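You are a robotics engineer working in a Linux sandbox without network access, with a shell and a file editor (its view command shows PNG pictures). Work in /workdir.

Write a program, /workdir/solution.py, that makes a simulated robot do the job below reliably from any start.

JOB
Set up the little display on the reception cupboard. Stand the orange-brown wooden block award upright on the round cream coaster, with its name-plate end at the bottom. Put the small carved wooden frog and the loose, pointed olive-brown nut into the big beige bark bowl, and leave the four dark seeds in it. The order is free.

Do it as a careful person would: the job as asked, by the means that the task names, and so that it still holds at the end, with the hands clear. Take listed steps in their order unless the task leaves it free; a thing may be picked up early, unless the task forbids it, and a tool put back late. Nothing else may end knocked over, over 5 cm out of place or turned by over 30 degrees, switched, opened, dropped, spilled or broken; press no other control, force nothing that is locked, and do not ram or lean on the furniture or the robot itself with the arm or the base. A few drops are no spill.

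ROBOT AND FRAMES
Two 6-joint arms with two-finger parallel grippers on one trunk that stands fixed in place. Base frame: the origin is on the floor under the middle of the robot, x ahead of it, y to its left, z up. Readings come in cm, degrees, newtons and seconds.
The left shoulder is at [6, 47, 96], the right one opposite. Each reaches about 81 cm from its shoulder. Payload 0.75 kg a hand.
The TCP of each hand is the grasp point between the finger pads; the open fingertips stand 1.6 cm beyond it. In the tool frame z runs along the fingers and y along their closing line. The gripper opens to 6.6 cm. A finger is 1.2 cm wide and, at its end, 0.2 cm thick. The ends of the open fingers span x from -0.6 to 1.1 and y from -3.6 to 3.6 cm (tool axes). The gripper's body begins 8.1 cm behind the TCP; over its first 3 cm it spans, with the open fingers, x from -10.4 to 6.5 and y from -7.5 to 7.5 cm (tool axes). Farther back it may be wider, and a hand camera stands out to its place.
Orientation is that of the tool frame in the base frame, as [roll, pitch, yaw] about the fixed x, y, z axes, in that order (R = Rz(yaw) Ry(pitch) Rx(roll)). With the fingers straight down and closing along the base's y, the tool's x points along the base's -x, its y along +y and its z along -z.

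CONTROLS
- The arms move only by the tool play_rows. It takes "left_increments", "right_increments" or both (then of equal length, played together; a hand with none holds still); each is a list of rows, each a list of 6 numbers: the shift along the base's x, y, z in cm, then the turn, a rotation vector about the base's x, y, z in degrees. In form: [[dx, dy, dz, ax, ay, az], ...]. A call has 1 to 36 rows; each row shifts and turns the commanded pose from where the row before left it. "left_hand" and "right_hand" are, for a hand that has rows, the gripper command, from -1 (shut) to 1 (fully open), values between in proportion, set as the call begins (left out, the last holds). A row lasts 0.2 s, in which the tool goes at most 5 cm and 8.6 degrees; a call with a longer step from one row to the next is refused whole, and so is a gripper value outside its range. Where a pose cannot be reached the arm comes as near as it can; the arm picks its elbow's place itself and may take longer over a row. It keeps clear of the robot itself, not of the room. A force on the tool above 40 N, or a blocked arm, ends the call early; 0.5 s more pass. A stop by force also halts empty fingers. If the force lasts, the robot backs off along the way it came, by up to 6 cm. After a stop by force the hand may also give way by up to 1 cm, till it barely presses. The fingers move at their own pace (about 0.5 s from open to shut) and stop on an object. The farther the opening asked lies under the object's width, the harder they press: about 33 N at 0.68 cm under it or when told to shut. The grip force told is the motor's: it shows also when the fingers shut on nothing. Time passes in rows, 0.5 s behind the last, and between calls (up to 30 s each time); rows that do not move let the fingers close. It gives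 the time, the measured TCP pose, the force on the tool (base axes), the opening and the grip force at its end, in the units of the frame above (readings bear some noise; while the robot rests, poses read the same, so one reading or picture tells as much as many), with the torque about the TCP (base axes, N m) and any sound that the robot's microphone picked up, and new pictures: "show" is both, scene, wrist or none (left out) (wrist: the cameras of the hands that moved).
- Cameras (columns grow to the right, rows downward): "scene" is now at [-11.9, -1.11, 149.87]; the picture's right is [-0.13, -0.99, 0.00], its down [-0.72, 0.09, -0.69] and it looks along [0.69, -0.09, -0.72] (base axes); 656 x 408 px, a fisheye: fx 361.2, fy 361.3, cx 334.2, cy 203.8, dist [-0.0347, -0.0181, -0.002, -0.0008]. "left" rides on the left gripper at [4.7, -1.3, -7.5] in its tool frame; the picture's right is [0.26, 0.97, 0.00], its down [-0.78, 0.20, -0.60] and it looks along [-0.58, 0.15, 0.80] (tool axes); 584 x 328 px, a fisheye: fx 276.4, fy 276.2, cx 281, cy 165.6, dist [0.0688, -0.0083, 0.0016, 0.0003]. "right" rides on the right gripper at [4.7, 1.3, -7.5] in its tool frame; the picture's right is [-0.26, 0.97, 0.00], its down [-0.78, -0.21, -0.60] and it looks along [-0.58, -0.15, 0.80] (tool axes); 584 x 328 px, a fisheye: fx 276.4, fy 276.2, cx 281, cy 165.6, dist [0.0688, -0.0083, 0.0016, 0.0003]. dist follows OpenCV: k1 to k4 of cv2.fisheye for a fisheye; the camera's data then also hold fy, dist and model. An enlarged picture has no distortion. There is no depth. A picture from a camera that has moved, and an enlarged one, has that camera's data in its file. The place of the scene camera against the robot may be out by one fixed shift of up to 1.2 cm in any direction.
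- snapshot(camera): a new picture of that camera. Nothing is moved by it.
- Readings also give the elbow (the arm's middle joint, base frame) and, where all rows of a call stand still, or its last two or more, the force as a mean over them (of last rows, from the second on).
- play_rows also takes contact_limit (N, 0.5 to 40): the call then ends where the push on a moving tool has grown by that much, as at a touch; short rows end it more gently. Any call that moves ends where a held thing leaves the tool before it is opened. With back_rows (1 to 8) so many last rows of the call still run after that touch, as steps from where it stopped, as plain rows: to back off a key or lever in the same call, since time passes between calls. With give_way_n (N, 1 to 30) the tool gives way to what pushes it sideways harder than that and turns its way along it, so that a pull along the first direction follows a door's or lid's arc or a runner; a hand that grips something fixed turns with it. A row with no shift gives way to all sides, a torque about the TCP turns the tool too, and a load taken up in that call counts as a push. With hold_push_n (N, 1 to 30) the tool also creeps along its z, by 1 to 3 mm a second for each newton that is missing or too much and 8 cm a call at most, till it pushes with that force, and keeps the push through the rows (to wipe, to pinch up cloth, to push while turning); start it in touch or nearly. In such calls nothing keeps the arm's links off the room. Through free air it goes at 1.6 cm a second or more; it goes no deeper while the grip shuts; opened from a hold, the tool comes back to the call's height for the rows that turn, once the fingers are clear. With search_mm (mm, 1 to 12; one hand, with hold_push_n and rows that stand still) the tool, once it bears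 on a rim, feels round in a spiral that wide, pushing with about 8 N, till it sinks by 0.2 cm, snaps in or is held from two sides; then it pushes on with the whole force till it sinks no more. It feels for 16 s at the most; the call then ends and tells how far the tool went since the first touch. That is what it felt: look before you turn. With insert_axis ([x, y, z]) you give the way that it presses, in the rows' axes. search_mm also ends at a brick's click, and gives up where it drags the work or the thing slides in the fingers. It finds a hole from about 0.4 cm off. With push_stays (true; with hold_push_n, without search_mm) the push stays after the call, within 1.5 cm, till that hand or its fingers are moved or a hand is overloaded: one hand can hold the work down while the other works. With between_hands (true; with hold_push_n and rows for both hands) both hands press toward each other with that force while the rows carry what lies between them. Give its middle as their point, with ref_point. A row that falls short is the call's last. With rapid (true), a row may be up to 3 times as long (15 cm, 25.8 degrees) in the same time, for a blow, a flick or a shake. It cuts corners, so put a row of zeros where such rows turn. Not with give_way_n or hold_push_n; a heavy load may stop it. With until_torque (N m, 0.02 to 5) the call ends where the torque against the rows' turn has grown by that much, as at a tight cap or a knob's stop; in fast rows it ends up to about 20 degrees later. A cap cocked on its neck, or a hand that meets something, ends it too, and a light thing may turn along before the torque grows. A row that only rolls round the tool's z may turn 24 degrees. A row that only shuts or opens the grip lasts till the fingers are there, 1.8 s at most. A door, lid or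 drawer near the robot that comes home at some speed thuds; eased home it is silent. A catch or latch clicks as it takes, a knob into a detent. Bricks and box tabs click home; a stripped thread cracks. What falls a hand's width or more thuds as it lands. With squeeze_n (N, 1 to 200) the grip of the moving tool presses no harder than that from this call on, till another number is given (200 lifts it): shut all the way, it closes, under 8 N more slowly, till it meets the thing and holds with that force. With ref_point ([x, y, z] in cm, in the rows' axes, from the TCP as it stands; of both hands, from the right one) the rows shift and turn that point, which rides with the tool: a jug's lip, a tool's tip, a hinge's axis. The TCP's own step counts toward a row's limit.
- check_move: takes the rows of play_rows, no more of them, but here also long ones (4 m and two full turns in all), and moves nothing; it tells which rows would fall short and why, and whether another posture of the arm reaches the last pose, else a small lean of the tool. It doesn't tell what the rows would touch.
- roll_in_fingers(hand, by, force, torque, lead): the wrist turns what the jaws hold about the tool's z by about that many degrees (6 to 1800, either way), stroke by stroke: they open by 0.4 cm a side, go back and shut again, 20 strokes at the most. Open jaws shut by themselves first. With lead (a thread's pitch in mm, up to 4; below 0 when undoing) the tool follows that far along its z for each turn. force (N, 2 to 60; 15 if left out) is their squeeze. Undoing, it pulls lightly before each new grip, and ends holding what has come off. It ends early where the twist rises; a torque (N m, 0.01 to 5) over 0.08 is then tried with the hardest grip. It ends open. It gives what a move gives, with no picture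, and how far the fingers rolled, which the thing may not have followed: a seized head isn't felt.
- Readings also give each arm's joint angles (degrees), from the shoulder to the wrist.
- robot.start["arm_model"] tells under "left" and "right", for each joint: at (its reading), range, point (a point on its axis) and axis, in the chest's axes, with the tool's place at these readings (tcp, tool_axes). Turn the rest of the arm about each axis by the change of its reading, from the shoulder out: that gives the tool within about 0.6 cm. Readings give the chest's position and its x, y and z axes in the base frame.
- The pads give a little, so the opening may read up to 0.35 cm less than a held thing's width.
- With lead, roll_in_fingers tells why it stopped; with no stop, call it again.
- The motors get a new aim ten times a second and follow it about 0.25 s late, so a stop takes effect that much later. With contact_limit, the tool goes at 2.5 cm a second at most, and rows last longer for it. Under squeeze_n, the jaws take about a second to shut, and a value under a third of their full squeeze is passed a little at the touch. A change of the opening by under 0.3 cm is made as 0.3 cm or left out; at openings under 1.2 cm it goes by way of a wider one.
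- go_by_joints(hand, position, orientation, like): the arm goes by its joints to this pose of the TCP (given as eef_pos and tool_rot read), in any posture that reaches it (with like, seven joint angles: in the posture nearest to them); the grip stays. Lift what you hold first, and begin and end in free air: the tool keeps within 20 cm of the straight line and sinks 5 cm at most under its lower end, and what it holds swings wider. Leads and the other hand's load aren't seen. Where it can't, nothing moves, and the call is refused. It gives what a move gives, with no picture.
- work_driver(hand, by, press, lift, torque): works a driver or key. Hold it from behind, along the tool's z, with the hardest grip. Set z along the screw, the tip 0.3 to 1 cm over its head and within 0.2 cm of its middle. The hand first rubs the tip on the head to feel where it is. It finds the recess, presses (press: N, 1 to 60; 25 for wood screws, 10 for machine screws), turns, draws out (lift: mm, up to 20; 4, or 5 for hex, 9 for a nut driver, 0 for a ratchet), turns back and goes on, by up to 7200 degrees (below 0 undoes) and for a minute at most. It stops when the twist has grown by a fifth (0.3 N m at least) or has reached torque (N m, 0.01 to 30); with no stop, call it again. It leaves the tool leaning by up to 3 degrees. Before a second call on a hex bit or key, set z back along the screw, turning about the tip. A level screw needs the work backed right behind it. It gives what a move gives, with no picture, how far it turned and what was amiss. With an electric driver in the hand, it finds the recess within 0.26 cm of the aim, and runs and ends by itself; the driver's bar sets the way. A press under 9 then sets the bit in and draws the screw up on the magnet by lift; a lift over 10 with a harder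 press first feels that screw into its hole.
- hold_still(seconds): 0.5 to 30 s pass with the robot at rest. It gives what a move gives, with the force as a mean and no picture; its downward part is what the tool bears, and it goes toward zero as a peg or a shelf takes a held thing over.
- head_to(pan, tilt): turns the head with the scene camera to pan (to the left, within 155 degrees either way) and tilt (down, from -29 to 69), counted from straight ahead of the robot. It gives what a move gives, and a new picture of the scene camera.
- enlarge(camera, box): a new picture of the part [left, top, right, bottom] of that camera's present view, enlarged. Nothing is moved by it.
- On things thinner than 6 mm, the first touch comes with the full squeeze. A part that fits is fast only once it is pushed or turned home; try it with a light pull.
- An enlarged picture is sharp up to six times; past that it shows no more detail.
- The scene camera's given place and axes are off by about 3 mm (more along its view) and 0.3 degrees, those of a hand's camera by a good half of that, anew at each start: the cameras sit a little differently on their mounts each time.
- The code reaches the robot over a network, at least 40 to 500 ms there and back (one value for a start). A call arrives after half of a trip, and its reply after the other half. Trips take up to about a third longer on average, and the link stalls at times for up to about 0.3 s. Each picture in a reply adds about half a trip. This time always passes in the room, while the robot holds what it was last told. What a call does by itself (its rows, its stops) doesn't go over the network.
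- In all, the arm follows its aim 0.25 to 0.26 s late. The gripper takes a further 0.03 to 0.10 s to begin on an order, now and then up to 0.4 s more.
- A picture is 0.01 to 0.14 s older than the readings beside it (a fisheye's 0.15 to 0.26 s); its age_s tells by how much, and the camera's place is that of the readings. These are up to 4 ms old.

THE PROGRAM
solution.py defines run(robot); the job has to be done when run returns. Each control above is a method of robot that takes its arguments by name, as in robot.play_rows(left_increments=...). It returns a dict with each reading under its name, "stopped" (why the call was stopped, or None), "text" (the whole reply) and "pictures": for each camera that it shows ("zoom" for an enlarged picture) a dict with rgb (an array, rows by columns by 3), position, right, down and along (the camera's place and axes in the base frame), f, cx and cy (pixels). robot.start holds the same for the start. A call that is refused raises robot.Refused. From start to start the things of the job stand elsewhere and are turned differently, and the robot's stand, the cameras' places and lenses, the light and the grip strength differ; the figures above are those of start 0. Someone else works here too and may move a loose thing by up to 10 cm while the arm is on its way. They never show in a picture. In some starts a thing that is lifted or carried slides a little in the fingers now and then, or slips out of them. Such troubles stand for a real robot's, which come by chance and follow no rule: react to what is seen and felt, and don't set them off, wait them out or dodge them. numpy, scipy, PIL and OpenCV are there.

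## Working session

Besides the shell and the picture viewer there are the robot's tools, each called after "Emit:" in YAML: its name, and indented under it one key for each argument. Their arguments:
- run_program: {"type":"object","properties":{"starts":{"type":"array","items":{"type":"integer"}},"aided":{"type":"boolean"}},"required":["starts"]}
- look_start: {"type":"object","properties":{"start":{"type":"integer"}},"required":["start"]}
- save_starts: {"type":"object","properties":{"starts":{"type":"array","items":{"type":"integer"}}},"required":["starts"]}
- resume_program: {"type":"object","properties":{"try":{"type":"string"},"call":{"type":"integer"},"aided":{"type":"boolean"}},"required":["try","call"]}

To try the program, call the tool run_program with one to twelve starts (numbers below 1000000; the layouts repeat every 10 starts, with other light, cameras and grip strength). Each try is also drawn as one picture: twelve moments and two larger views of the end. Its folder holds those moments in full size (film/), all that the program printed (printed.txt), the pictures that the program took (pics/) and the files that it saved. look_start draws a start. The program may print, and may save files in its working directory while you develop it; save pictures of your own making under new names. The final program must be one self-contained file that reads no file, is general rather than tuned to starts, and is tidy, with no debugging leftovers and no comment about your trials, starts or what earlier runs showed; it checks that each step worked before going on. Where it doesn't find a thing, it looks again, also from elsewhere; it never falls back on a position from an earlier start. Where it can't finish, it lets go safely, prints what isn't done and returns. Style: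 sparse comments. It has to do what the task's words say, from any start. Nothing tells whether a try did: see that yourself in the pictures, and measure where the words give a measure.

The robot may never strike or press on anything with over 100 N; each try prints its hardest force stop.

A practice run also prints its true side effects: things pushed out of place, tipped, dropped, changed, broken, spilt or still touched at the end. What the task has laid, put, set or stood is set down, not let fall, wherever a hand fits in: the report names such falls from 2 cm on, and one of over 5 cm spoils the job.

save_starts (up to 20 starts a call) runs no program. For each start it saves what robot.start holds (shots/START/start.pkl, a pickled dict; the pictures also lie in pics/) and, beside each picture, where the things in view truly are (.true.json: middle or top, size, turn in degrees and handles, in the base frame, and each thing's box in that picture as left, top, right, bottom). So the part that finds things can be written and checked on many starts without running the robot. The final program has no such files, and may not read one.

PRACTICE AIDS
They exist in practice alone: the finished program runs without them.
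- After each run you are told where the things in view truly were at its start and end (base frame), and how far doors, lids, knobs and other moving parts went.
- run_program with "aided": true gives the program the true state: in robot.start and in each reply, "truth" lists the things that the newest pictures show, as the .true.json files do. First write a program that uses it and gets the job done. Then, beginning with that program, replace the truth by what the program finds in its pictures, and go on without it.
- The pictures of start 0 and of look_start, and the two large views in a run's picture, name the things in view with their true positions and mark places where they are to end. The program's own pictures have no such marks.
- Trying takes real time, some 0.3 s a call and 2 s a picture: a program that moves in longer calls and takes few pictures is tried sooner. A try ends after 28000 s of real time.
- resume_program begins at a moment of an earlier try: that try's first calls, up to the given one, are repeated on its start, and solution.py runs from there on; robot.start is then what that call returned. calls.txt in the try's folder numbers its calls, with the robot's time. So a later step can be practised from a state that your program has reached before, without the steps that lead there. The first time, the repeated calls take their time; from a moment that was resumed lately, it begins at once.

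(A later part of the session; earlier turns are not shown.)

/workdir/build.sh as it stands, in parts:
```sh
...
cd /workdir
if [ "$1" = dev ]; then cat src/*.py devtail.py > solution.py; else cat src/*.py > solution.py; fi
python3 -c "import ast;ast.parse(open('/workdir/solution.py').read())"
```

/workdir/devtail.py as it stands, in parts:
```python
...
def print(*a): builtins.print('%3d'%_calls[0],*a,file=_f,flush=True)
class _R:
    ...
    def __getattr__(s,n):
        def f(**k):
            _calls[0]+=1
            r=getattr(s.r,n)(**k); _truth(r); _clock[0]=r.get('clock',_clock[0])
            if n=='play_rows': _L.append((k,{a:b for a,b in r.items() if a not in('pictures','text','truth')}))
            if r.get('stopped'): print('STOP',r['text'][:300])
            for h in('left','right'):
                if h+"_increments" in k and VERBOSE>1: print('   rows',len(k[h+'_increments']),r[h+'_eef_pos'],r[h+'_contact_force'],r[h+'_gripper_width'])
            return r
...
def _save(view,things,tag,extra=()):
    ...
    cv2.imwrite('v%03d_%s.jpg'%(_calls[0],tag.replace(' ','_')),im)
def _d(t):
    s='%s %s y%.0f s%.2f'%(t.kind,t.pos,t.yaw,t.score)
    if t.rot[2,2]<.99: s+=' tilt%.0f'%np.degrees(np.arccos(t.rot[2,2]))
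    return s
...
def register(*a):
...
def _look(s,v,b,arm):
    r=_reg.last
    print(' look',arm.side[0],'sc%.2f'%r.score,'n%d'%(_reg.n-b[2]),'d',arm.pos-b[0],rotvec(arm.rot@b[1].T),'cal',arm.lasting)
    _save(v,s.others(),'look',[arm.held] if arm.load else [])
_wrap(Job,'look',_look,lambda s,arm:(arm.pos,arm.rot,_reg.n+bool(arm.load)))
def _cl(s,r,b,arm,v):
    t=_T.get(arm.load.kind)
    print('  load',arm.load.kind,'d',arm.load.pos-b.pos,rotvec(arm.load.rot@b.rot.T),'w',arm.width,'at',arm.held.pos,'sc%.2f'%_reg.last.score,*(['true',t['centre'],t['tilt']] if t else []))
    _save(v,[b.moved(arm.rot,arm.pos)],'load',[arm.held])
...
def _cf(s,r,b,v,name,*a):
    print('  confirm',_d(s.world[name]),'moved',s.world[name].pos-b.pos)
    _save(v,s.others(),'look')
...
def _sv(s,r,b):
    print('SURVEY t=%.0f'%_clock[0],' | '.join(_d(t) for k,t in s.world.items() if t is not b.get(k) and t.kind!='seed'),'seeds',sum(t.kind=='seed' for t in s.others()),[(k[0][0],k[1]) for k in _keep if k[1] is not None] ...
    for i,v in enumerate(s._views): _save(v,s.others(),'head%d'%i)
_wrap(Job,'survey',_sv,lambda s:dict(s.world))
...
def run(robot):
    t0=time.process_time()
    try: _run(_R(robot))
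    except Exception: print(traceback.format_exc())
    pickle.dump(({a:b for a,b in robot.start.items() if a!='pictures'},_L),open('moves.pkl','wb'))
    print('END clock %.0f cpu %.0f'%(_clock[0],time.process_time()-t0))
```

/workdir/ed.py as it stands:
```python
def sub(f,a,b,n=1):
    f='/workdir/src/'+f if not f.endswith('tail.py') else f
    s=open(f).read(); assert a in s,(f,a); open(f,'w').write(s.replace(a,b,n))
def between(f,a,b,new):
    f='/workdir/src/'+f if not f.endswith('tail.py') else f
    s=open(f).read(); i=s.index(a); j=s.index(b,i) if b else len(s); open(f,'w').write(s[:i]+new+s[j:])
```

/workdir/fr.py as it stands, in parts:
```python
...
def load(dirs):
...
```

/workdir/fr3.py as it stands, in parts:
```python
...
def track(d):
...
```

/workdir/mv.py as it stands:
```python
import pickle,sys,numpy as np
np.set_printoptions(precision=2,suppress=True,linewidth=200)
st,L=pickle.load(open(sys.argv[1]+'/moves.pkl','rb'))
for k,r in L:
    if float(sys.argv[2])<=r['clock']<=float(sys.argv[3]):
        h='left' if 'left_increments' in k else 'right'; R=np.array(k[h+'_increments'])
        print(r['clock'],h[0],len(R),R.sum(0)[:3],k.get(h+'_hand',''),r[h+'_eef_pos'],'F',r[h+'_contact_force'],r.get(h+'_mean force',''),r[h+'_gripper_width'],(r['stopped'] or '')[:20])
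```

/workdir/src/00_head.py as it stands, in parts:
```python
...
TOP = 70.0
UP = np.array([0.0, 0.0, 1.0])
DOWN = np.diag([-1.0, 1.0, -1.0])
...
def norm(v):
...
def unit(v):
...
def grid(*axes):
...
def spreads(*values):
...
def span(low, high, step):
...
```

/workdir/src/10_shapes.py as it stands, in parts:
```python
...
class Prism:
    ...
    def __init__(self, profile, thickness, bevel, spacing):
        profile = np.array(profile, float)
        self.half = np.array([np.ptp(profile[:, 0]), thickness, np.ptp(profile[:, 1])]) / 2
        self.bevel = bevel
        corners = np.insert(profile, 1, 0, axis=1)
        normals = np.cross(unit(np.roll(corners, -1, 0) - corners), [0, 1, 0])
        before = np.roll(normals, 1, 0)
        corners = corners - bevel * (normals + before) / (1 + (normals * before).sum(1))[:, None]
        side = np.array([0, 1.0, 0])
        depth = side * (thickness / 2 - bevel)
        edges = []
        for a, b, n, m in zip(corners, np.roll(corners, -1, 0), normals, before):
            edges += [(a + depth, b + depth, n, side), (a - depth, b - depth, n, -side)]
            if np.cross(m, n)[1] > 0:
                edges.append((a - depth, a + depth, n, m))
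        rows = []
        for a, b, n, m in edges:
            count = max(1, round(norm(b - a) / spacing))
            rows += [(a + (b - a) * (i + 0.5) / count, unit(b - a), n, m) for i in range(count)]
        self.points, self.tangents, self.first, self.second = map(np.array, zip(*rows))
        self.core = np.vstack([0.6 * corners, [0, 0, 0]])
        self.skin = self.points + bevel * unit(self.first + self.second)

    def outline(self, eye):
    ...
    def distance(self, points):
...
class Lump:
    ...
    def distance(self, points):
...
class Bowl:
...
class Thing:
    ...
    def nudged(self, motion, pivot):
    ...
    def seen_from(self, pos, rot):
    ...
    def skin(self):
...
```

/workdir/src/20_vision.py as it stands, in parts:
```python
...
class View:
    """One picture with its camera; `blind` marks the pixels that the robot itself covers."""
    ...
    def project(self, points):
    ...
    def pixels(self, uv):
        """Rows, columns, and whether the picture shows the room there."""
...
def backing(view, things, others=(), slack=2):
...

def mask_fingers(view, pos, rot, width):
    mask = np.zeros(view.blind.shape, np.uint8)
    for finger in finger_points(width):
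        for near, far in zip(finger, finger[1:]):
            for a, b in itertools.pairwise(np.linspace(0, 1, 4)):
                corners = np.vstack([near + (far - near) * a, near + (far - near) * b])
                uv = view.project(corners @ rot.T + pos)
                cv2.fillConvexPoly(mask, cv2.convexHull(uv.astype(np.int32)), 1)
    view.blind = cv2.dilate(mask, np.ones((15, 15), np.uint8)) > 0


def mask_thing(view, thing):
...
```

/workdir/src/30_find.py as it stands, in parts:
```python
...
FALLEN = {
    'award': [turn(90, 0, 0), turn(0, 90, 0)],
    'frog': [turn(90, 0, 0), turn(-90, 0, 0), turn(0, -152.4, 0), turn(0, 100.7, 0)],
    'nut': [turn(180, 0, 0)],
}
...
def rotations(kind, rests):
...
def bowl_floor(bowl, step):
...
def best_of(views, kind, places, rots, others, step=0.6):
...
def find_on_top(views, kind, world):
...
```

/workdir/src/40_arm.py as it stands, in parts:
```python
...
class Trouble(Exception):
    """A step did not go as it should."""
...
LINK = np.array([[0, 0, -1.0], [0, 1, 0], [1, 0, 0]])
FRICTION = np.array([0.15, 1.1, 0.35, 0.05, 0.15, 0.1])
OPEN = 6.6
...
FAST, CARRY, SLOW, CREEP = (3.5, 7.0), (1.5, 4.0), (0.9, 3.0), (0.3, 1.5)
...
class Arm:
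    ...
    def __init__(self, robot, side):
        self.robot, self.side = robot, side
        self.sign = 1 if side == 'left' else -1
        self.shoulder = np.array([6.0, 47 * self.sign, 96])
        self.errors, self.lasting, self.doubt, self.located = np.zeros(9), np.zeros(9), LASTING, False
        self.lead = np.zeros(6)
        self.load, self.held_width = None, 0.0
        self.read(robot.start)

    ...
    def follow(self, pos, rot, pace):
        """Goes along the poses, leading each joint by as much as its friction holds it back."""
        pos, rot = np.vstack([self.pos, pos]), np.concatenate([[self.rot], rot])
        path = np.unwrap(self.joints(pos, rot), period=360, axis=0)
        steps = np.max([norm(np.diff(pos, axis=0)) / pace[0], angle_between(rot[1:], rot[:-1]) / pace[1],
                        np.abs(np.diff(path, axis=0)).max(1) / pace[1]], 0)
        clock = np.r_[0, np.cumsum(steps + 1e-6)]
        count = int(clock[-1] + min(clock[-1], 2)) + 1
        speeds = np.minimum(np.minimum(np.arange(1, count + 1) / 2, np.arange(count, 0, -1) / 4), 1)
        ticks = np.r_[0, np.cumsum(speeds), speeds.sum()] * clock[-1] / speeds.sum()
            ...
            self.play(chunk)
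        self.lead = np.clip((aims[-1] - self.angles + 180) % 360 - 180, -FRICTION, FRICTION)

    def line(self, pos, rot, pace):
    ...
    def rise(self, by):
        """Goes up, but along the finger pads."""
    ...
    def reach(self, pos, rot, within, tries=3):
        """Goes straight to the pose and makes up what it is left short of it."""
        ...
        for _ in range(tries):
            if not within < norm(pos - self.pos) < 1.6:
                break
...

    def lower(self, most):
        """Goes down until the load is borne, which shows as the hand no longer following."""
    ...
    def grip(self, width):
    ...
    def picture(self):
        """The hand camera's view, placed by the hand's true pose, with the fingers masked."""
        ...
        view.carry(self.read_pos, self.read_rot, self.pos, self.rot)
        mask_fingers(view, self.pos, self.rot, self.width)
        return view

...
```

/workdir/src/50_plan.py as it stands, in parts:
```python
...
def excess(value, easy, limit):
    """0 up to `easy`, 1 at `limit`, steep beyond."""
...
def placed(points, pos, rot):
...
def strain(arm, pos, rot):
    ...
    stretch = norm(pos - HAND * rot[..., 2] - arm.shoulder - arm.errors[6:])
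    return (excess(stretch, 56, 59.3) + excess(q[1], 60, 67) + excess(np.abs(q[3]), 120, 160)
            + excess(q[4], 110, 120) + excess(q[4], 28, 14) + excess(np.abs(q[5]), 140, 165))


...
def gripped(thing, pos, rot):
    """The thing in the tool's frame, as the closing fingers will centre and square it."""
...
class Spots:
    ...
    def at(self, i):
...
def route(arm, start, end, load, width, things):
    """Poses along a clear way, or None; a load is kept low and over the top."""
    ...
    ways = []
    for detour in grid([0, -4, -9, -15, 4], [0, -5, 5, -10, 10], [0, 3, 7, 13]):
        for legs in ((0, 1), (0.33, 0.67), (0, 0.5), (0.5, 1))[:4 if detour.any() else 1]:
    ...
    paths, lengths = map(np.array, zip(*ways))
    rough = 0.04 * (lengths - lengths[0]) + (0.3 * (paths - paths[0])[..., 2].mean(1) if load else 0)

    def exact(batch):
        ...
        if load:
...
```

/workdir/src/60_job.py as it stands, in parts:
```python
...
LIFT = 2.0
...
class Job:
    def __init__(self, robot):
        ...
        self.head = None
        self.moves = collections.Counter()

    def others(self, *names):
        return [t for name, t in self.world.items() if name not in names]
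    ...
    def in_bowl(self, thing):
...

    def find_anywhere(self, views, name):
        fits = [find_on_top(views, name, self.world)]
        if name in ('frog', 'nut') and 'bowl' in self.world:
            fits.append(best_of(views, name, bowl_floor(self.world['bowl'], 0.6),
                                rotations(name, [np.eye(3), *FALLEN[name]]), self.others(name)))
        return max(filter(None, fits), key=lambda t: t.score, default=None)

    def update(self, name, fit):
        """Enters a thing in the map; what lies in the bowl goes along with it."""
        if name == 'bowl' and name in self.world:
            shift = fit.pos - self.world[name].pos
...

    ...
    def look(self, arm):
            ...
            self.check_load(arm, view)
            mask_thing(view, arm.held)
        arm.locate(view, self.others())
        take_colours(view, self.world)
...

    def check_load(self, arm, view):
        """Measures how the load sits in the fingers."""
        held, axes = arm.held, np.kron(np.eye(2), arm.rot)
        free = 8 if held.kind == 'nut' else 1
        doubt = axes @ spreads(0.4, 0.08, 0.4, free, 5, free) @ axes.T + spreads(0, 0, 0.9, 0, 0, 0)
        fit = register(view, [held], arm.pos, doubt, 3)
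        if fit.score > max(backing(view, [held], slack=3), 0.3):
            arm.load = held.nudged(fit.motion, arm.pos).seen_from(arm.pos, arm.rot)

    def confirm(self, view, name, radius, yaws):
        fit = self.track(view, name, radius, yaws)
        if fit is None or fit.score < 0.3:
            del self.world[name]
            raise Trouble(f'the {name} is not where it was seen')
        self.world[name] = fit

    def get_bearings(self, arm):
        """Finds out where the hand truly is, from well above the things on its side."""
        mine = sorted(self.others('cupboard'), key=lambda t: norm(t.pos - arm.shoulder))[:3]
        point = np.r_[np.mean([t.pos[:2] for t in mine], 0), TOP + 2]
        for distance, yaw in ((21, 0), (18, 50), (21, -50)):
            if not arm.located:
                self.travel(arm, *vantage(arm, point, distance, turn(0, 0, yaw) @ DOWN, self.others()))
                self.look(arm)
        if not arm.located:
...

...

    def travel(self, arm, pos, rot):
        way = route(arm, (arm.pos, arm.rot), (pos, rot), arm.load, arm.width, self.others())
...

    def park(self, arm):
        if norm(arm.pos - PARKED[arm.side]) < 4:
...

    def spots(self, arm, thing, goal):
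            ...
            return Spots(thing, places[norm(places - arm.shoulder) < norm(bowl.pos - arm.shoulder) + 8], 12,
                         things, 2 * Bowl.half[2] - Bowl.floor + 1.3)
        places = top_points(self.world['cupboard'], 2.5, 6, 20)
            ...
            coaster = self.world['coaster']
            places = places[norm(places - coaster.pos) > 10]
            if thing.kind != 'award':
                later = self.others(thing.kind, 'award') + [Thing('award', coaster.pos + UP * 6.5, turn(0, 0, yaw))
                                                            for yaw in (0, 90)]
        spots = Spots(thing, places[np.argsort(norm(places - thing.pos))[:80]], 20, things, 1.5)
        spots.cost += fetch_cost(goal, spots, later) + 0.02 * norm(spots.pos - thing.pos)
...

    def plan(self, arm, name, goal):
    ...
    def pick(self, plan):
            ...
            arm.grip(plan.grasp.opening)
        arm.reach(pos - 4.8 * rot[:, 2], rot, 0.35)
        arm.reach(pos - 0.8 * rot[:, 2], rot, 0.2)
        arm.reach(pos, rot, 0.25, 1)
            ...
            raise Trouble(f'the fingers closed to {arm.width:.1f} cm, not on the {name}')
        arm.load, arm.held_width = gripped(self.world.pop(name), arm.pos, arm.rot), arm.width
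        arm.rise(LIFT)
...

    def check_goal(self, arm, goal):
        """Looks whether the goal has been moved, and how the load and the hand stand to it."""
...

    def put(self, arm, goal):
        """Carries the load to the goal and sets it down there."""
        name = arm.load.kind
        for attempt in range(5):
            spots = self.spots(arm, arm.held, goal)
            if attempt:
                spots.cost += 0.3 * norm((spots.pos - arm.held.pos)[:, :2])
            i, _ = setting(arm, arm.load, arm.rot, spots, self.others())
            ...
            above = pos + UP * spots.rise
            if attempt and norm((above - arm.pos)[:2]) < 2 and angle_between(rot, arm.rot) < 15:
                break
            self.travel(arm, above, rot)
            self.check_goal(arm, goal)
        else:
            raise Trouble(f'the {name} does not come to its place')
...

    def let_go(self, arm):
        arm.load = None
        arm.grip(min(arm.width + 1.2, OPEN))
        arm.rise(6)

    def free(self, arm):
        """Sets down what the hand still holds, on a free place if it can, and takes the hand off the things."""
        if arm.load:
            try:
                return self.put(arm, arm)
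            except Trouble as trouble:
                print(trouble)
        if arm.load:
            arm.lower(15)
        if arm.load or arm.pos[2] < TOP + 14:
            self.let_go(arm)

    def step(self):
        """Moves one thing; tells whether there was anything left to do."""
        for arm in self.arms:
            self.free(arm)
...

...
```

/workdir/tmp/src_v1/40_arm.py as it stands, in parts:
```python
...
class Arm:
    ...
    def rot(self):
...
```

```bash
cd /workdir && cat > fr4.py <<'E'
from fr3 import *
for j in range(5):
  print('J',j+1)
  for d in sorted(glob.glob(sys.argv[1])):
    O=track(d); X=[];Y=[]; seg={'left':0,'right':0}; S=[]
    for o in O:
        if o['stop']: seg[o['h']]+=1; continue
        P=o['path'][:,j]
        if len(P)<4 or abs(o['dq'][j])<.5 or o['q'][2]<50: continue
        s=np.sign(P[-2]-P[max(-5,-len(P))])
        if s!=np.sign(o['dq'][j]) or abs(P[-2]-P[max(-5,-len(P))])<.3: continue
        ld=float(3.8<o['w']<4.2); r=(o['reach']-45)/10
        X.append([s,s*r,r,ld,s*ld]); Y.append(o['lead'][j]); S.append(o['h']+str(seg[o['h']]))
    X=np.array(X); Y=np.array(Y); U=sorted(set(S)); X=np.c_[X,np.array([[s==u for u in U] for s in S],float)]
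    c=np.linalg.solve(X.T@X+.02*np.eye(X.shape[1]),X.T@Y); e=Y-X@c
    if j in(1,2) or d.endswith(('t0','t7')): print(' ',d[5:],len(Y),c.round(2),'rms %.2f'%e.std())
E
python3 fr4.py 'runs/012_*' | sed 's/  */ /g'
```

```text
J 1
 012_start0 44 [ 0.06 0.2 -0. 0.09 0.09 -0.09 -0.24 -0.33] rms 0.37
 012_start7 28 [ 0.08 0.23 -0.14 0.29 0.29 -0.09 -0.01 -1.07] rms 0.36
J 2
 012_start0 68 [ 1.31 0.11 -0.16 0.6 0.16 -0.21 -1.03 -0.14] rms 0.47
 012_start1 51 [ 1.33 0.04 -0.33 -0.33 -0.08 0.08 -0.55] rms 0.37
 012_start2 148 [ 1.26 0.03 -0.35 0.88 -0.29 -0.11 -0.65 -1.32 -0.88] rms 0.53
 012_start3 54 [ 1.16 0.23 0.01 0.11 0.64 -0.16 -0.72 -0.55] rms 0.45
 012_start6 53 [ 1.18 0.16 -0.17 -0.1 -0.03 -0.26 -0.34] rms 0.32
 012_start7 68 [ 1.26 0.1 -0.18 0.22 -0.14 -0.36 -0.3 -0.53] rms 0.32
J 3
 012_start0 49 [ 0.65 0.09 -0.44 -1.51 -1.51 -1.1 2.83 -1.01] rms 0.90
 012_start1 30 [ 1.86 -1.72 -1.77 -2.1 -2.1 0.11 1.4 ] rms 0.82
 012_start2 84 [ 0.33 0.18 -0.15 -0.98 0.69 -0.17 0.55 0.64 0.59] rms 0.73
 012_start3 33 [ 0.49 -0.04 -0.66 0.13 -0.18 -1.26 1.25 -0.46] rms 0.95
 012_start6 40 [ 1.12 -1.01 -1.38 -1.3 -1.13 -0.02 0.16] rms 0.64
 012_start7 43 [ 0.55 -0.28 -0.18 -0.5 -0.36 -0.27 -0.57 0.27] rms 0.46
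J 4
 012_start0 38 [ 0.09 0.19 -0.24 0. 0. -0.32 1.38 -1.13] rms 1.34
 012_start7 25 [ 0.56 0.15 0.28 0.3 -0.3 0.7 0.02 1.05] rms 1.08
J 5
 012_start0 62 [ 0.28 -0.06 0.28 1.43 -1.43 0.64 -2.69 0.38] rms 1.15
 012_start7 62 [ 0.51 -0.4 0.65 0.66 -0.05 -0.89 -0.46 -1.23] rms 0.76
```

```bash
cd /workdir && python3 mont.py tmp/m.png 3 0.75 runs/012_start6/v080_look.jpg runs/012_start6/v098_look.jpg runs/012_start6/v108_look.jpg runs/012_start6/v144_look.jpg runs/012_start7/v135_look.jpg runs/012_start3/v137_look.jpg; grep -a "confirm nut" runs/012_start6/out.txt | sed 's/  */ /g'; ls runs/012_start6/pics | head -8
```

```text
 46 confirm nut [51.5 9.8 71.2] y108 s0.66 moved [-0.1 0.2 -0. ]
 48 confirm nut [51.5 9.8 71.2] y110 s0.75 moved [ 0. 0. -0.]
 70 confirm nut [41.4 -5. 71.2] y132 s0.55 moved [ 0.1 -0.1 -0. ]
 86 confirm nut [41.4 -5.3 71.2] y131 s0.35 moved [-0. -0. -0.]
 88 confirm nut [41.3 -5.3 71.2] y136 s0.37 moved [-0. -0. -0.]
106 confirm nut [41.4 -5.4 71.2] y133 s0.36 moved [-0. -0.1 -0. ]
116 confirm nut [41.5 -5.3 71.2] y132 s0.33 moved [ 0.1 -0.1 -0. ]
118 confirm nut [41.3 -5.2 71.2] y127 s0.37 moved [-0.1 0.2 0. ]
000_left.json
000_left.png
000_right.json
000_right.png
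000_scene.json
000_scene.png
004_scene.json
004_scene.png
```

View /workdir/tmp/m.png

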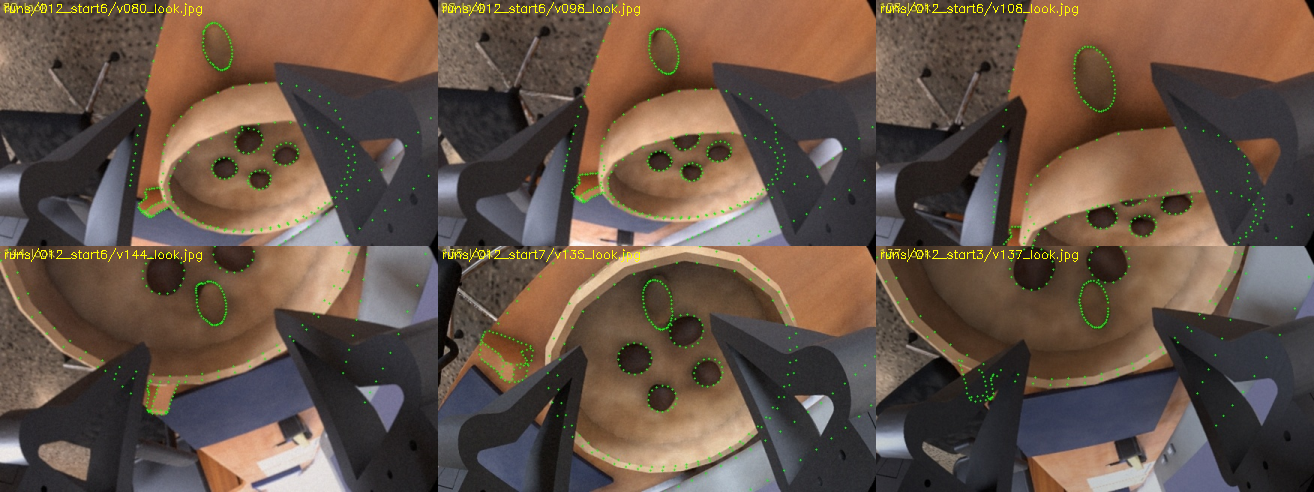

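```bash
cd /workdir && ls runs/012_start6/pics | grep right.png | tr '\n' ' '; python3 - <<'E'
import cv2,numpy as np,glob
def near(d,n):
    fs=sorted(glob.glob(d+'/pics/*_right.png'),key=lambda f:abs(int(f.split('/')[-1][:3])-n)); return cv2.imread(fs[0])
rows=[]
for d,n,(u,v) in(('runs/012_start6',108,(292,105)),('runs/012_start6',144,(281,76)),('runs/012_start7',135,(292,76)),('runs/012_start3',137,(292,76))):
    im=near(d,n)[max(v-75,0):v+75,u-75:u+75]
    L=np.log(cv2.GaussianBlur(im.astype(np.float32),(0,0),1.5)+12)
    ch=[L.mean(2),L[...,2]-L[...,1],L[...,1]-L[...,0]]
    st=lambda c,k:cv2.cvtColor(np.clip(128+(c-np.median(c))*k,0,255).astype(np.uint8),cv2.COLOR_GRAY2BGR)
    rows.append(np.vstack([im,st(ch[0],300),st(ch[1],900),st(ch[2],900)]))
cv2.imwrite('tmp/m.png',cv2.resize(np.hstack(rows),None,fx=1.3,fy=1.3))
E
```

```text
000_right.png 099_right.png 102_right.png 109_right.png 112_right.png 124_right.png 134_right.png 136_right.png 146_right.png 148_right.png 159_right.png 164_right.png 177_right.png 186_right.png 189_right.png 197_right.png 202_right.png 216_right.png 
```

View /workdir/tmp/m.png

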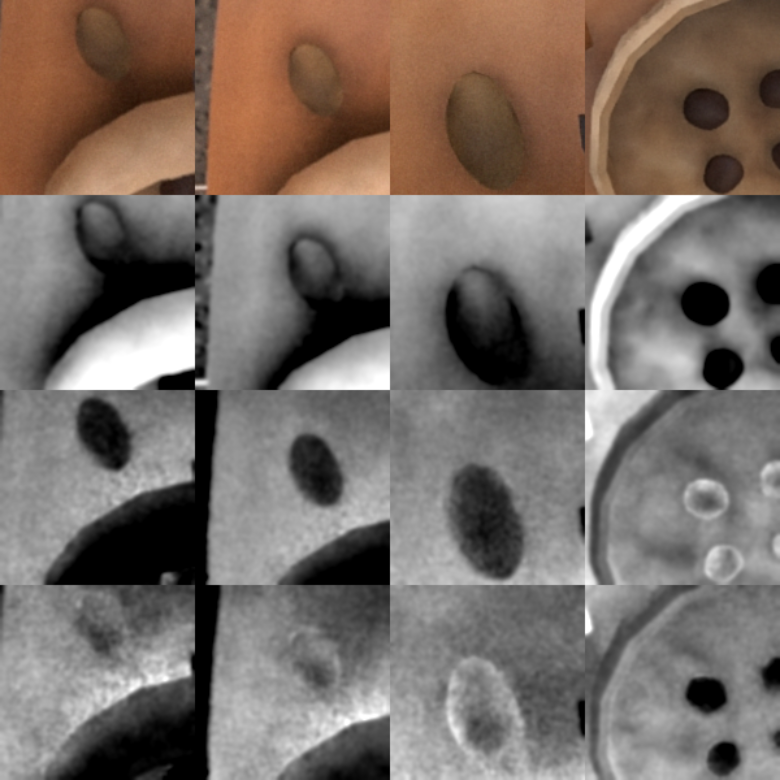

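```bash
cd /workdir && python3 mv.py runs/012_start0 100 109 | sed 's/  */ /g' | cut -c1-150; python3 - <<'E'
import pickle,numpy as np
np.set_printoptions(precision=1,suppress=True,linewidth=200)
for d in('012_start0','012_start2','012_start7','012_start3'):
    st,L=pickle.load(open(f'runs/{d}/moves.pkl','rb'))
    for i,(k,r) in enumerate(L):
        if r['stopped']:
            h='left' if 'left_increments' in k else 'right'; R=np.array(k[h+'_increments']); n=int(r['stopped'].split()[3])
            print(d,r['stopped'][:50],L[i-1][1][h+'_eef_pos'],r[h+'_eef_pos'],r[h+'_gripper_width'],r[h+'_finger_force'],'cum',R[:n].sum(0),r.get('sound'),[x for x in r if 'sound' in x]); print('   z',R[:,2].cumsum())
E
grep -a -A22 "53 STOP" runs/012_start0/out.txt | cut -c1-200 | head -3; grep -a "true" runs/012_start0/out.txt | head -0
```

```text
100.0 l 3 [ 0.33 0.14 -0.68] [49.85, 2.23, 79.23] F [-17.0, 16.7, 2.2] 6.6 
101.8 l 2 [0. 0. 0.] -1.0 [49.93, 2.23, 79.21] F [-21.6, 23.0, 2.3] [-16.69, 17.75, 3.29] 3.94 
103.8 l 6 [-0.01 0.13 3.97] [49.51, 2.68, 79.75] F [24.0, -26.1, -11.1] 3.94 
107.8 l 21 [-0.42 23.6 1.06] [49.47, 9.94, 85.11] F [-10.0, 8.8, -3.2] 0.0 stopped in row 8 (le
012_start0 stopped in row 8 (left hand): the held thing left  [49.51, 2.68, 79.75] [49.47, 9.94, 85.11] 0.0 24.8 cum [-0.3  8.4  3.9  3.4  2.8  0. ] None []
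   z [0.6 2.  3.3 3.7 3.7 3.8 3.8 3.9 4.  4.  4.1 3.9 3.5 3.  2.6 2.2 1.7 1.4 1.2 1.1 1.1]
012_start2 stopped in row 12 (left hand): the held thing left [43.11, 3.4, 79.57] [45.01, 16.05, 85.4] 0.0 25.7 cum [ 1.5 13.7  3.8  0.2  1.1 -1. ] None []
   z [0.6 2.  3.3 3.6 3.7 3.8 3.8 3.9 4.  4.  4.1 3.8 3.4 3.  2.6 2.1 1.7 1.4 1.2 1.1 1.1]
012_start2 stopped in row 8 (right hand): the held thing left [44.44, -35.73, 75.58] [46.15, -32.78, 83.22] 0.0 24.7 cum [ 1.7  3.7  6.9  0.3  1.1 21.1] None []
   z [1.  2.5 4.  5.4 6.9 5.9 6.4 6.9 7.5 8.  8.5 8.6 8.2 7.7 7.3 6.8 6.4 6.1 5.9 5.8 5.8]
012_start7 stopped in row 10 (right hand): the held thing lef [42.13, -33.44, 75.35] [47.65, -29.06, 84.15] 0.0 25.6 cum [ 5.2  4.9  7.9 -1.   1.1 -0.5] None []
   z [0.9 2.1 3.4 4.7 5.9 7.2 6.2 6.8 7.3 7.9 8.4 9.  8.9 8.3 7.7 7.2 6.6 6.2 5.9 5.7 5.7]
012_start3 stopped in row 3 (left hand): the force on the too [42.21, -0.95, 79.5] [42.3, -0.66, 79.84] 4.0 28.6 cum [-0.5  1.6 -0.2  0.3 -0.1  0.6] None []
   z [-0.1 -0.1 -0.2 -0.2 -0.2 -0.2 -0.2 -0.2 -0.2 -0.3 -0.3 -0.3 -0.2 -0.2 -0.1 -0.   0.   0.1  0.2  0.2  0.3  0.4 -0.8 -0.6 -0.5 -0.4 -0.3 -0.3 -0.3]
 53 STOP clock: 107.8
left_eef_pos: [49.47, 9.94, 85.11]
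left_tool_rot: [-172.2, 7.0, -141.0]
```

```bash
cd /workdir && python3 - <<'E'
from ed import *
between('20_vision.py','def mask_fingers','# ----' if False else None,'''def silhouette(view, *hulls):
    mask = np.zeros(view.blind.shape, np.uint8)
    for points in hulls:
        cv2.fillConvexPoly(mask, cv2.convexHull(view.project(points).astype(np.int32)), 1)
    return mask


def finger_mask(view, pos, rot, width):
    return silhouette(view, *(np.vstack([near + (far - near) * share for share in shares]) @ rot.T + pos
                              for finger in finger_points(width) for near, far in itertools.pairwise(finger)
                              for shares in itertools.pairwise(np.linspace(0, 1, 4))))


def widened(mask, by):
    return cv2.dilate(mask, np.ones((2 * by + 1,) * 2, np.uint8)) > 0


def slide_of(view, thing, fingers):
    """How far a thing as wide as the award has sunk, from how much of the grey fingers it no longer covers."""
    wooden, inner = view.log[..., 0] - view.log[..., 2] > 0.25, ~widened(1 - fingers, 3)
    slides = span(-0.5, 4.5, 0.25)
    wrong = [((silhouette(view, thing.skin - UP * s) > 0) != wooden)[inner].sum() for s in slides]
    return slides[np.argmin(wrong)]


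''')
sub('40_arm.py','mask_fingers(view, self.pos, self.rot, self.width)','view.blind = widened(finger_mask(view, self.pos, self.rot, self.width), 7)')
E
cat > t8.py <<'E'
from lib import *
import json,sys
from PIL import Image
for d in sys.argv[1:]:
  for f in sorted(glob.glob(d+'/pics/*_left.png')):
    J=json.load(open(f[:-4]+'.json')); J['rgb']=np.array(Image.open(f).convert('RGB')); v=View(J)
    A=np.array([[0.26,0.97,0],[-0.78,0.2,-0.6],[-0.58,0.15,0.8]]).T; A=Rotation.from_matrix(A).as_matrix()
    v.rot=DOWN@A; v.pos=DOWN@[4.7,-1.3,-7.5]
    F=finger_mask(v,np.zeros(3),DOWN,3.97); t=Thing('award',[0,0,-3.25])
    wooden, inner = v.log[..., 0] - v.log[..., 2] > 0.25, ~widened(1 - F, 3)
    w=[((silhouette(v, t.skin - UP * s) > 0) != wooden)[inner].sum() for s in span(-.5,4.5,.5)]
    if min(w)<1500: print(f[-22:],slide_of(v,t,F),np.array(w))
E
python3 t8.py runs/012_start2 runs/012_start0 runs/012_start7 | sed 's/  */ /g'
```

```text
(no output)
```

```bash
cd /workdir && sed -i 's/if min(w)<1500: //' t8.py && python3 t8.py runs/012_start2 | sed 's/  */ /g' | head -24; cat runs/012_start2/pics/000_left.json | tr -d ' \n' | cut -c1-500
```

```text
art2/pics/000_left.png 0.0 [10251 9605 9744 9967 10302 10675 11028 11284 11477 11570 11570]
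art2/pics/010_left.png 0.25 [ 9999 9581 9490 9713 10060 10447 10800 11056 11249 11342 11342]
art2/pics/013_left.png 3.5 [13951 12507 11400 10599 10020 9575 9370 9274 9247 9274 9274]
art2/pics/016_left.png -0.5 [44626 45966 47163 48118 48843 49378 49731 49987 50180 50273 50273]
art2/pics/028_left.png -0.5 [32027 32843 33332 33795 34168 34499 34736 34884 34939 34954 34954]
art2/pics/031_left.png 3.75 [26722 26940 26775 26532 26373 26256 26129 26055 26000 25985 25985]
art2/pics/047_left.png -0.25 [11575 11687 12084 12569 12842 12875 12758 12726 12809 12894 12894]
art2/pics/058_left.png 0.25 [ 9807 9339 9394 9623 9970 10361 10714 10970 11163 11256 11256]
art2/pics/060_left.png -0.5 [14040 14790 15819 16774 17499 18034 18387 18643 18836 18929 18929]
art2/pics/073_left.png -0.5 [14409 15333 16586 17541 18266 18801 19154 19410 19603 19696 19696]
art2/pics/082_left.png 0.0 [ 9894 9550 10271 11226 11951 12486 12839 13095 13288 13381 13381]
art2/pics/084_left.png -0.5 [14860 16064 17261 18216 18941 19476 19829 20085 20278 20371 20371]
art2/pics/095_left.png -0.5 [14970 15852 17105 18060 18785 19320 19673 19929 20122 20215 20215]
art2/pics/099_left.png 1.0 [11096 9944 9129 9004 9265 9558 9855 10089 10282 10375 10375]
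art2/pics/104_left.png 0.5 [12467 11983 11716 11827 12044 12355 12652 12886 13079 13172 13172]
art2/pics/108_left.png 0.5 [11828 11366 11181 11266 11483 11800 12095 12329 12522 12615 12615]
art2/pics/113_left.png 0.75 [11927 10691 10252 10217 10400 10705 11010 11254 11447 11540 11540]
art2/pics/117_left.png 1.25 [11367 10441 10058 9897 9930 10215 10538 10794 10987 11080 11080]
art2/pics/119_left.png 0.5 [12065 11521 11368 11493 11780 12103 12410 12650 12843 12936 12936]
art2/pics/133_left.png 1.0 [12580 11402 10417 9770 10257 10790 11143 11399 11592 11685 11685]
art2/pics/140_left.png 1.25 [12018 10906 10255 10108 10299 10834 11187 11427 11620 11713 11713]
art2/pics/142_left.png 0.0 [12607 12437 13184 14139 14864 15399 15752 16008 16201 16294 16294]
art2/pics/151_left.png -0.5 [15228 15446 16003 16958 17683 18218 18571 18827 19020 19113 19113]
art2/pics/155_left.png -0.5 [22045 22137 22834 23789 24514 25049 25402 25658 25851 25944 25944]
{"position":[28.57,10.71,111.97],"right":[-0.256,0.9665,0.0125],"down":[0.781,0.1993,0.5918],"along":[0.5696,0.1612,-0.806],"f":276.4,"cx":281.0,"cy":165.6,"fy":276.2,"dist":[0.0688,-0.0083,0.0016,0.0003],"model":"fisheye","age_s":0.186}
```

```bash
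cd /workdir && cat > t9.py <<'E'
from lib import *
import json
from PIL import Image
out=[]
for n in('095','099','133','140'):
    f=f'runs/012_start2/pics/{n}_left.png'
    J=json.load(open(f[:-4]+'.json')); J['rgb']=np.array(Image.open(f).convert('RGB')); v=View(J)
    A=Rotation.from_matrix(np.array([[0.26,0.97,0],[-0.78,0.2,-0.6],[-0.58,0.15,0.8]]).T).as_matrix()
    v.rot=DOWN@A; v.pos=DOWN@[4.7,-1.3,-7.5]
    F=finger_mask(v,np.zeros(3),DOWN,3.97); im=J['rgb'][:,:,::-1].copy()
    cv2.drawContours(im,cv2.findContours(F,1,1)[0],-1,(0,255,0),1)
    for s in(0,2,4): cv2.drawContours(im,cv2.findContours(silhouette(v,Thing('award',[0,0,-3.25-s]).skin),1,1)[0],-1,(255,255,0),1)
    out.append(im)
cv2.imwrite('tmp/m.png',np.vstack([np.hstack(out[:2]),np.hstack(out[2:])]))
E
python3 t9.py
```

```text
(no output)
```

View /workdir/tmp/m.png

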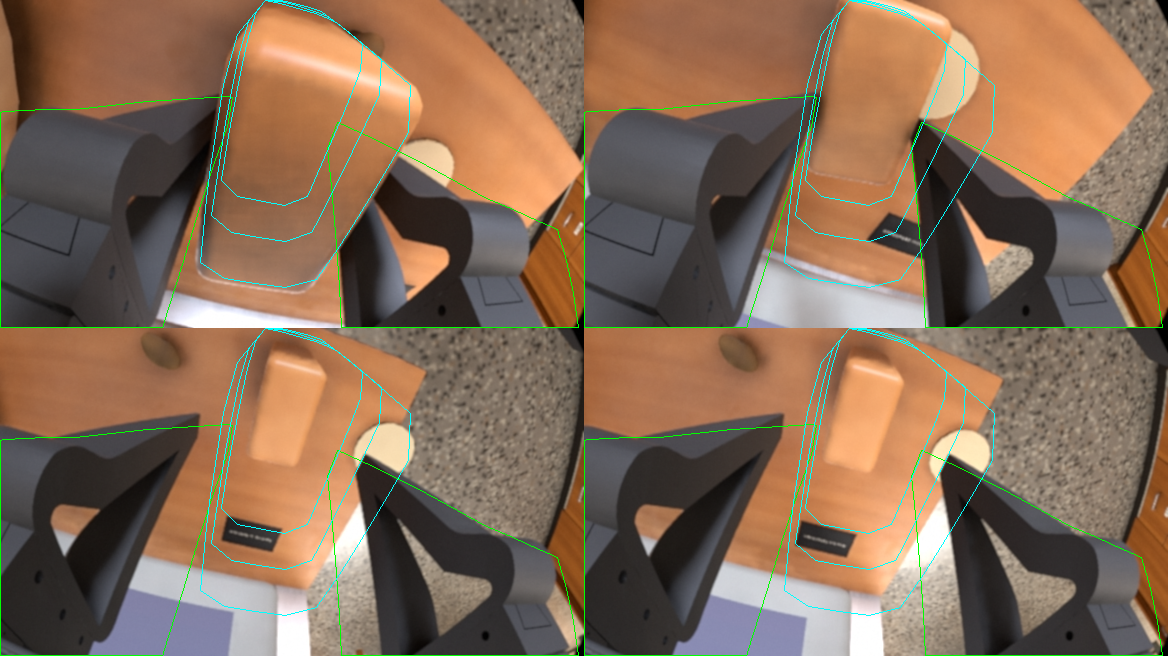

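```bash
cd /workdir && python3 - <<'E'
from ed import *
between('20_vision.py','def slide_of',None,'''def covered_length(view, line):
    """How much of a line on a grey finger is hidden by something wooden."""
    row, column, _ = view.pixels(view.project(line))
    return (view.log[row, column, 0] - view.log[row, column, 2] > 0.25).sum() * norm(line[1] - line[0])


''')
E
cat > t8.py <<'E'
from lib import *
import json,sys
from PIL import Image
for d in sys.argv[1:]:
  o=[]
  for f in sorted(glob.glob(d+'/pics/*_left.png')):
    J=json.load(open(f[:-4]+'.json')); J['rgb']=np.array(Image.open(f).convert('RGB')); v=View(J)
    A=np.array([[0.26,0.97,0],[-0.78,0.2,-0.6],[-0.58,0.15,0.8]]).T; A=Rotation.from_matrix(A).as_matrix()
    v.rot=DOWN@A; v.pos=DOWN@[4.7,-1.3,-7.5]
    o.append('%s:%.1f'%(f[-12:-9],covered_length(v,grid([0],[2.1],span(-4,1.5,.1))@DOWN.T)))
  print(*o)
E
python3 t8.py runs/012_start2 runs/012_start0 runs/012_start6 runs/012_start3
```

```text
000:4.7 010:5.0 013:0.4 016:5.6 028:3.6 031:1.2 047:1.9 058:4.8 060:5.6 073:4.2 082:4.8 084:5.6 095:4.9 099:1.9 104:2.0 108:1.9 113:1.9 117:1.8 119:1.9 133:2.9 140:2.7 142:3.9 151:3.8 155:3.8 165:0.0 175:4.2 182:4.2 190:5.6 192:5.6 202:0.6 204:0.6 217:5.6 228:4.2 235:4.2 284:4.0 291:4.2 322:4.2 328:4.3 372:4.0 379:4.2 390:3.9 397:4.1
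000:3.6 010:3.6 013:2.3 015:3.8 025:0.3 028:0.9 041:3.3 051:5.3 053:5.6 066:4.2 075:5.6 078:5.6 089:3.5 093:3.3 109:3.5 116:5.6 118:5.6 131:0.0 134:0.0 149:5.6 239:3.0
000:3.7 010:4.3 013:5.6 015:5.6 028:3.8 033:3.4 051:4.1 059:4.5 061:5.5 071:0.0 074:1.7 089:4.8
000:4.0 010:4.1 013:5.4 015:5.6 028:4.9 032:4.8 047:5.5 055:5.6 057:5.6 071:4.8 076:4.4 089:3.5 097:5.0 099:5.6 111:3.9 113:1.7 127:5.6
```

```bash
cd /workdir && cat > t8.py <<'E'
from lib import *
import json,sys
from PIL import Image
for f in ['runs/012_start2/pics/%s_left.png'%n for n in('095','099','117','151')]+['runs/012_start6/pics/033_left.png','runs/012_start0/pics/089_left.png']:
    J=json.load(open(f[:-4]+'.json')); J['rgb']=np.array(Image.open(f).convert('RGB')); v=View(J)
    A=np.array([[0.26,0.97,0],[-0.78,0.2,-0.6],[-0.58,0.15,0.8]]).T; A=Rotation.from_matrix(A).as_matrix()
    v.rot=DOWN@A; v.pos=DOWN@[4.7,-1.3,-7.5]
    r,c,_=v.pixels(v.project(grid([0],[2.1],span(-4,1.5,.25))@DOWN.T))
    print(*('%3.0f'%(100*x) for x in v.log[r,c,0]-v.log[r,c,2])); print(*('%3d'%x for x in v.rgb[r,c,0])); print()
E
python3 t8.py
```

```text
 20  24  25  26  26  40  63  70  73  75  76  77  78  78  78  79  79  79  80  80  81  81  82
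 34  32  30  29  26  25 160 150 158 164 162 167 172 169 170 169 171 174 173 174 178 179 181

 22  23  23  23  24  22  22  21  23  23  21  22  20  20  21  29  40  41  42  43  43  45  46
 30  32  32  32  33  32  31  30  29  27  24  21  19  17  18  16  24  46  47  48  47  45  41

 17  15  15  13  14  14  13  14  12   8   7  12  17  18  22  26  35  34  34  36  35  35  38
 33  34  33  36  35  34  32  31  30  31  31  24  23  20  17  16  24  47  49  47  47  44  40

 14  14  13  12  12  11  12  27  58  74  72  73  73  74  75  76  77  77  77  77  78  79  79
 36  35  35  35  32  32  27  22 137 155 171 175 184 185 184 187 188 188 191 191 195 194 195

-18 -19 -18 -17 -17 -17 -16 -16  -7  65  73  75  78  78  79  77  78  78  78  77  78  78  78
110 104  98  92  88  79  74  69  64 103 132 163 160 162 166 170 171 175 174 174 176 180 184

-16 -16 -15 -14 -14 -15 -15 -14  18  66  62  63  63  64  65  64  65  65  66  66  66  66  67
 83  78  72  67  65  57  51  49  58 141 150 147 145 145 148 150 153 154 155 155 158 157 156
```

```bash
cd /workdir && python3 - <<'E'
from ed import *
between('20_vision.py','def covered_length',None,'''def covered_length(view, line):
    """How much of a line on a grey finger is hidden by something orange."""
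    row, column, _ = view.pixels(view.project(line))
    return (view.rgb[row, column] @ [1.0, 0, -1] > 32).sum() * norm(line[1] - line[0])


''')
sub('10_shapes.py','''        self.skin = self.points + bevel * unit(self.first + self.second)
''','''        faces = [self.core + s * side * thickness / 2 for s in (1, -1)]
        self.skin = np.vstack([self.points + bevel * unit(self.first + self.second), *faces])
''')
sub('40_arm.py','[0.15, 1.1, 0.35, 0.05, 0.15, 0.1]','[0.15, 1.25, 0.35, 0.05, 0.15, 0.1]')
sub('40_arm.py','self.lead = np.clip((aims[-1] - self.angles + 180) % 360 - 180, -FRICTION, FRICTION)','self.lead = lead')
sub('40_arm.py','self.load, self.held_width = None, 0.0','self.load, self.held_width, self.goal, self.engaged = None, 0.0, None, False')
sub('40_arm.py','''            if not within < norm(pos - self.pos) < 1.6:''','''            if not within < norm(pos - self.pos) < 2.5:''')
sub('50_plan.py','excess(stretch, 56, 59.3)','excess(stretch, 55.5, 58.6)')
sub('50_plan.py','grid([0, -4, -9, -15, 4],','grid([0, -4, -9, -15, 4, 8],')
sub('50_plan.py','''    rough = 0.04 * (lengths - lengths[0]) + (0.3 * (paths - paths[0])[..., 2].mean(1) if load else 0)
''','''    fear = 0 if load is None else 2.0 if load.kind == 'award' else 0.3
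    rough = 0.04 * (lengths - lengths[0]) + fear * (paths - paths[0])[..., 2].mean(1)
''')
J='60_job.py'
sub(J,'''        self.moves = collections.Counter()
''','''        self.moves = collections.Counter()
        self.handled = set()
''')
between(J,'    def find_anywhere','    def update','''    def find_anywhere(self, views, name):
        fit = find_on_top(views, name, self.world)
        if name in self.handled - {'award'} and 'bowl' in self.world:
            inside = best_of(views, name, bowl_floor(self.world['bowl'], 0.6),
                             rotations(name, [np.eye(3), *FALLEN[name]]), self.others(name))
            if inside and inside.score > (fit.score if fit else 0.5):
                return inside
        return fit

''')
sub(J,'''            mask_thing(view, arm.held)
''','''            view.blind |= widened(silhouette(view, arm.held.skin), 10)
''')
between(J,'    def check_load(','    def get_bearings(','''    def check_load(self, arm, view):
        """Measures how the load sits in the fingers; tells how far it has slid."""
        held, axes, before = arm.held, np.kron(np.eye(2), arm.rot), arm.load
        if held.kind == 'award':
            line = placed(grid([0], [arm.sign * 2.1], span(-4.5, 1.5, 0.1)), arm.pos, arm.rot)
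            sunk = 0.1 * (held.distance(line) < 0.3).sum() - 0.8 - covered_length(view, line)
            if sunk > 0.8:
                held = held.at(held.pos - UP * sunk)
        free = 8 if held.kind == 'nut' else 1
        doubt = axes @ spreads(0.3, 0.08, 0.3, free, 4, free) @ axes.T + spreads(0, 0, 0.6, 0, 0, 0)
        fit = register(view, [held], arm.pos, doubt, 3)
        if fit.score > max(backing(view, [held], slack=3), 0.3):
            held = held.nudged(fit.motion, arm.pos)
        arm.load = held.seen_from(arm.pos, arm.rot)
        return norm(arm.load.pos - before.pos)

    def confirm(self, view, name, radius, yaws):
        fit = self.track(view, name, radius, yaws)
        if fit and fit.score > 0.3:
            self.world[name] = fit
        elif not self.in_bowl(self.world[name]):
            raise Trouble(f'the {name} is not where it was seen')

''')
between(J,'    def travel(','    def park(','''    def way(self, arm, pos, rot):
        way = route(arm, (arm.pos, arm.rot), (pos, rot), arm.load, arm.width, self.others())
        if way is None:
            raise Trouble(f'the {arm.side} hand finds no clear way')
        return way

    def travel(self, arm, pos, rot):
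        arm.follow(*self.way(arm, pos, rot), FAST)

    def lift(self, arm):
        for _ in range(3):
            missing = TOP + LIFT - arm.held.skin[:, 2].min()
            if missing > 0.4:
                arm.rise(missing)

    def carry(self, arm, pos, rot):
        """Goes in short stages and looks at the load after each; tells whether it got there without sliding."""
        path, rots = self.way(arm, pos, rot)
        length = norm(np.diff(path, axis=0)).sum()
        stages = int(min(1 + length / (4 if arm.load.kind == 'award' else 7), len(path)))
        for stage in zip(np.array_split(path, stages), np.array_split(rots, stages)):
            arm.follow(*stage, CARRY)
            if self.check_load(arm, arm.picture()) > 0.7:
                return False
        return True

''')
sub(J,'2 * Bowl.half[2] - Bowl.floor + 1.3)','2 * Bowl.half[2] - Bowl.floor + 1.8)')
sub(J,'''            places = places[norm(places - coaster.pos) > 10]
            if thing.kind != 'award':
''','''            places = places[norm(places - coaster.pos) > 10]
            if thing.kind != 'award' and 'award' in self.world:
                lane = np.linspace(coaster.pos, self.world['award'].pos, 12)
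                places = places[norm((places[:, None] - lane)[..., :2]).min(1) > 7.5]
''')
sub(J,'''        arm.reach(pos - 4.8 * rot[:, 2], rot, 0.35)
''','''        arm.engaged = True
        arm.reach(pos - 4.8 * rot[:, 2], rot, 0.35)
''')
between(J,"        arm.load, arm.held_width = gripped",'    def check_goal','''        arm.load = gripped(self.world.pop(name), arm.pos, arm.rot)
        arm.held_width, arm.goal = arm.width, plan.goal
        self.handled.add(name)
        self.lift(arm)
        self.check_load(arm, arm.picture())

''')
sub(J,'''        name = arm.load.kind
        for attempt in range(5):
            spots = self.spots(arm, arm.held, goal)
            if attempt:
''','''        name, arrived = arm.load.kind, False
        for _ in range(8):
            self.lift(arm)
            spots = self.spots(arm, arm.held, goal)
            if arrived:
''')
sub(J,'''            if attempt and norm(''','''            if arrived and norm(''')
sub(J,'''            self.travel(arm, above, rot)
            self.check_goal(arm, goal)
''','''            arrived = self.carry(arm, above, rot)
            if arrived:
                self.check_goal(arm, goal)
''')
between(J,'    def let_go(','    def step(','''    def let_go(self, arm):
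        arm.load = None
        arm.grip(min(arm.width + 1.2, OPEN))
        arm.rise(6)
        arm.engaged = False

    def free(self, arm):
        """After trouble: sets down what the hand still holds, as well as it can, and takes the hand off."""
        for goal in (arm.goal, arm):
            try:
                if arm.load:
                    self.put(arm, goal)
            except Trouble as trouble:
                print(trouble)
        if arm.load:
            arm.lower(15)
        if arm.engaged:
            self.let_go(arm)

''')
sub('devtail.py',"""    _save(v,s.others(),'look',[arm.held] if arm.load else [])
""","""    _save(v,s.others(),'look',[arm.held] if arm.load else []); _dump(v,s.world,arm,'look')
""")
sub('devtail.py','def _d(t):','''_D=[]
def _dump(v,w,arm,tag):
    _D.append(dict(n=_calls[0],tag=tag,png=cv2.imencode('.png',v.rgb)[1],pos=v.pos,rot=v.rot,focal=v.focal,centre=v.centre,dist=v.dist,world={k:(t.kind,t.pos,t.rot,t.score) for k,t in w.items()},
      arm=arm and (arm.side,arm.pos,arm.rot,arm.width,arm.load and (arm.load.kind,arm.held.pos,arm.held.rot)),truth=dict(_T)))
def _d(t):''')
sub('devtail.py',"_save(v,s.others(),'head%d'%i)","_save(v,s.others(),'head%d'%i); _dump(v,s.world,None,'head')")
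sub('devtail.py',"    print('END clock","    pickle.dump(_D,open('views.pkl','wb'))\n    print('END clock")
sub('devtail.py',"print('STOP',r['text'][:300])","print('STOP',r['clock'],r['stopped'][:90])")
sub('devtail.py',"np.arccos(t.rot[2,2])","np.arccos(max(t.rot[2,2],-1))")
sub('devtail.py',"""    print('  load',arm""","""    print('  load' if r<.5 else '  SLID',arm""")
sub('devtail.py',"""    print('  confirm',_d(s.world[name]),'moved',s.world[name].pos-b.pos)""","""    print('  confirm' if s.world[name] is not b and s.world[name].score>.45 else '  WEAK',_d(s.world[name]),_keep[-1],'moved',s.world[name].pos-b.pos)""")
E
./build.sh dev; grep -n "self.world.pop\|del self.world" src/60_job.py
```

```text
96:            del self.world[name]
306:        arm.load = gripped(self.world.pop(name), arm.pos, arm.rot)
```

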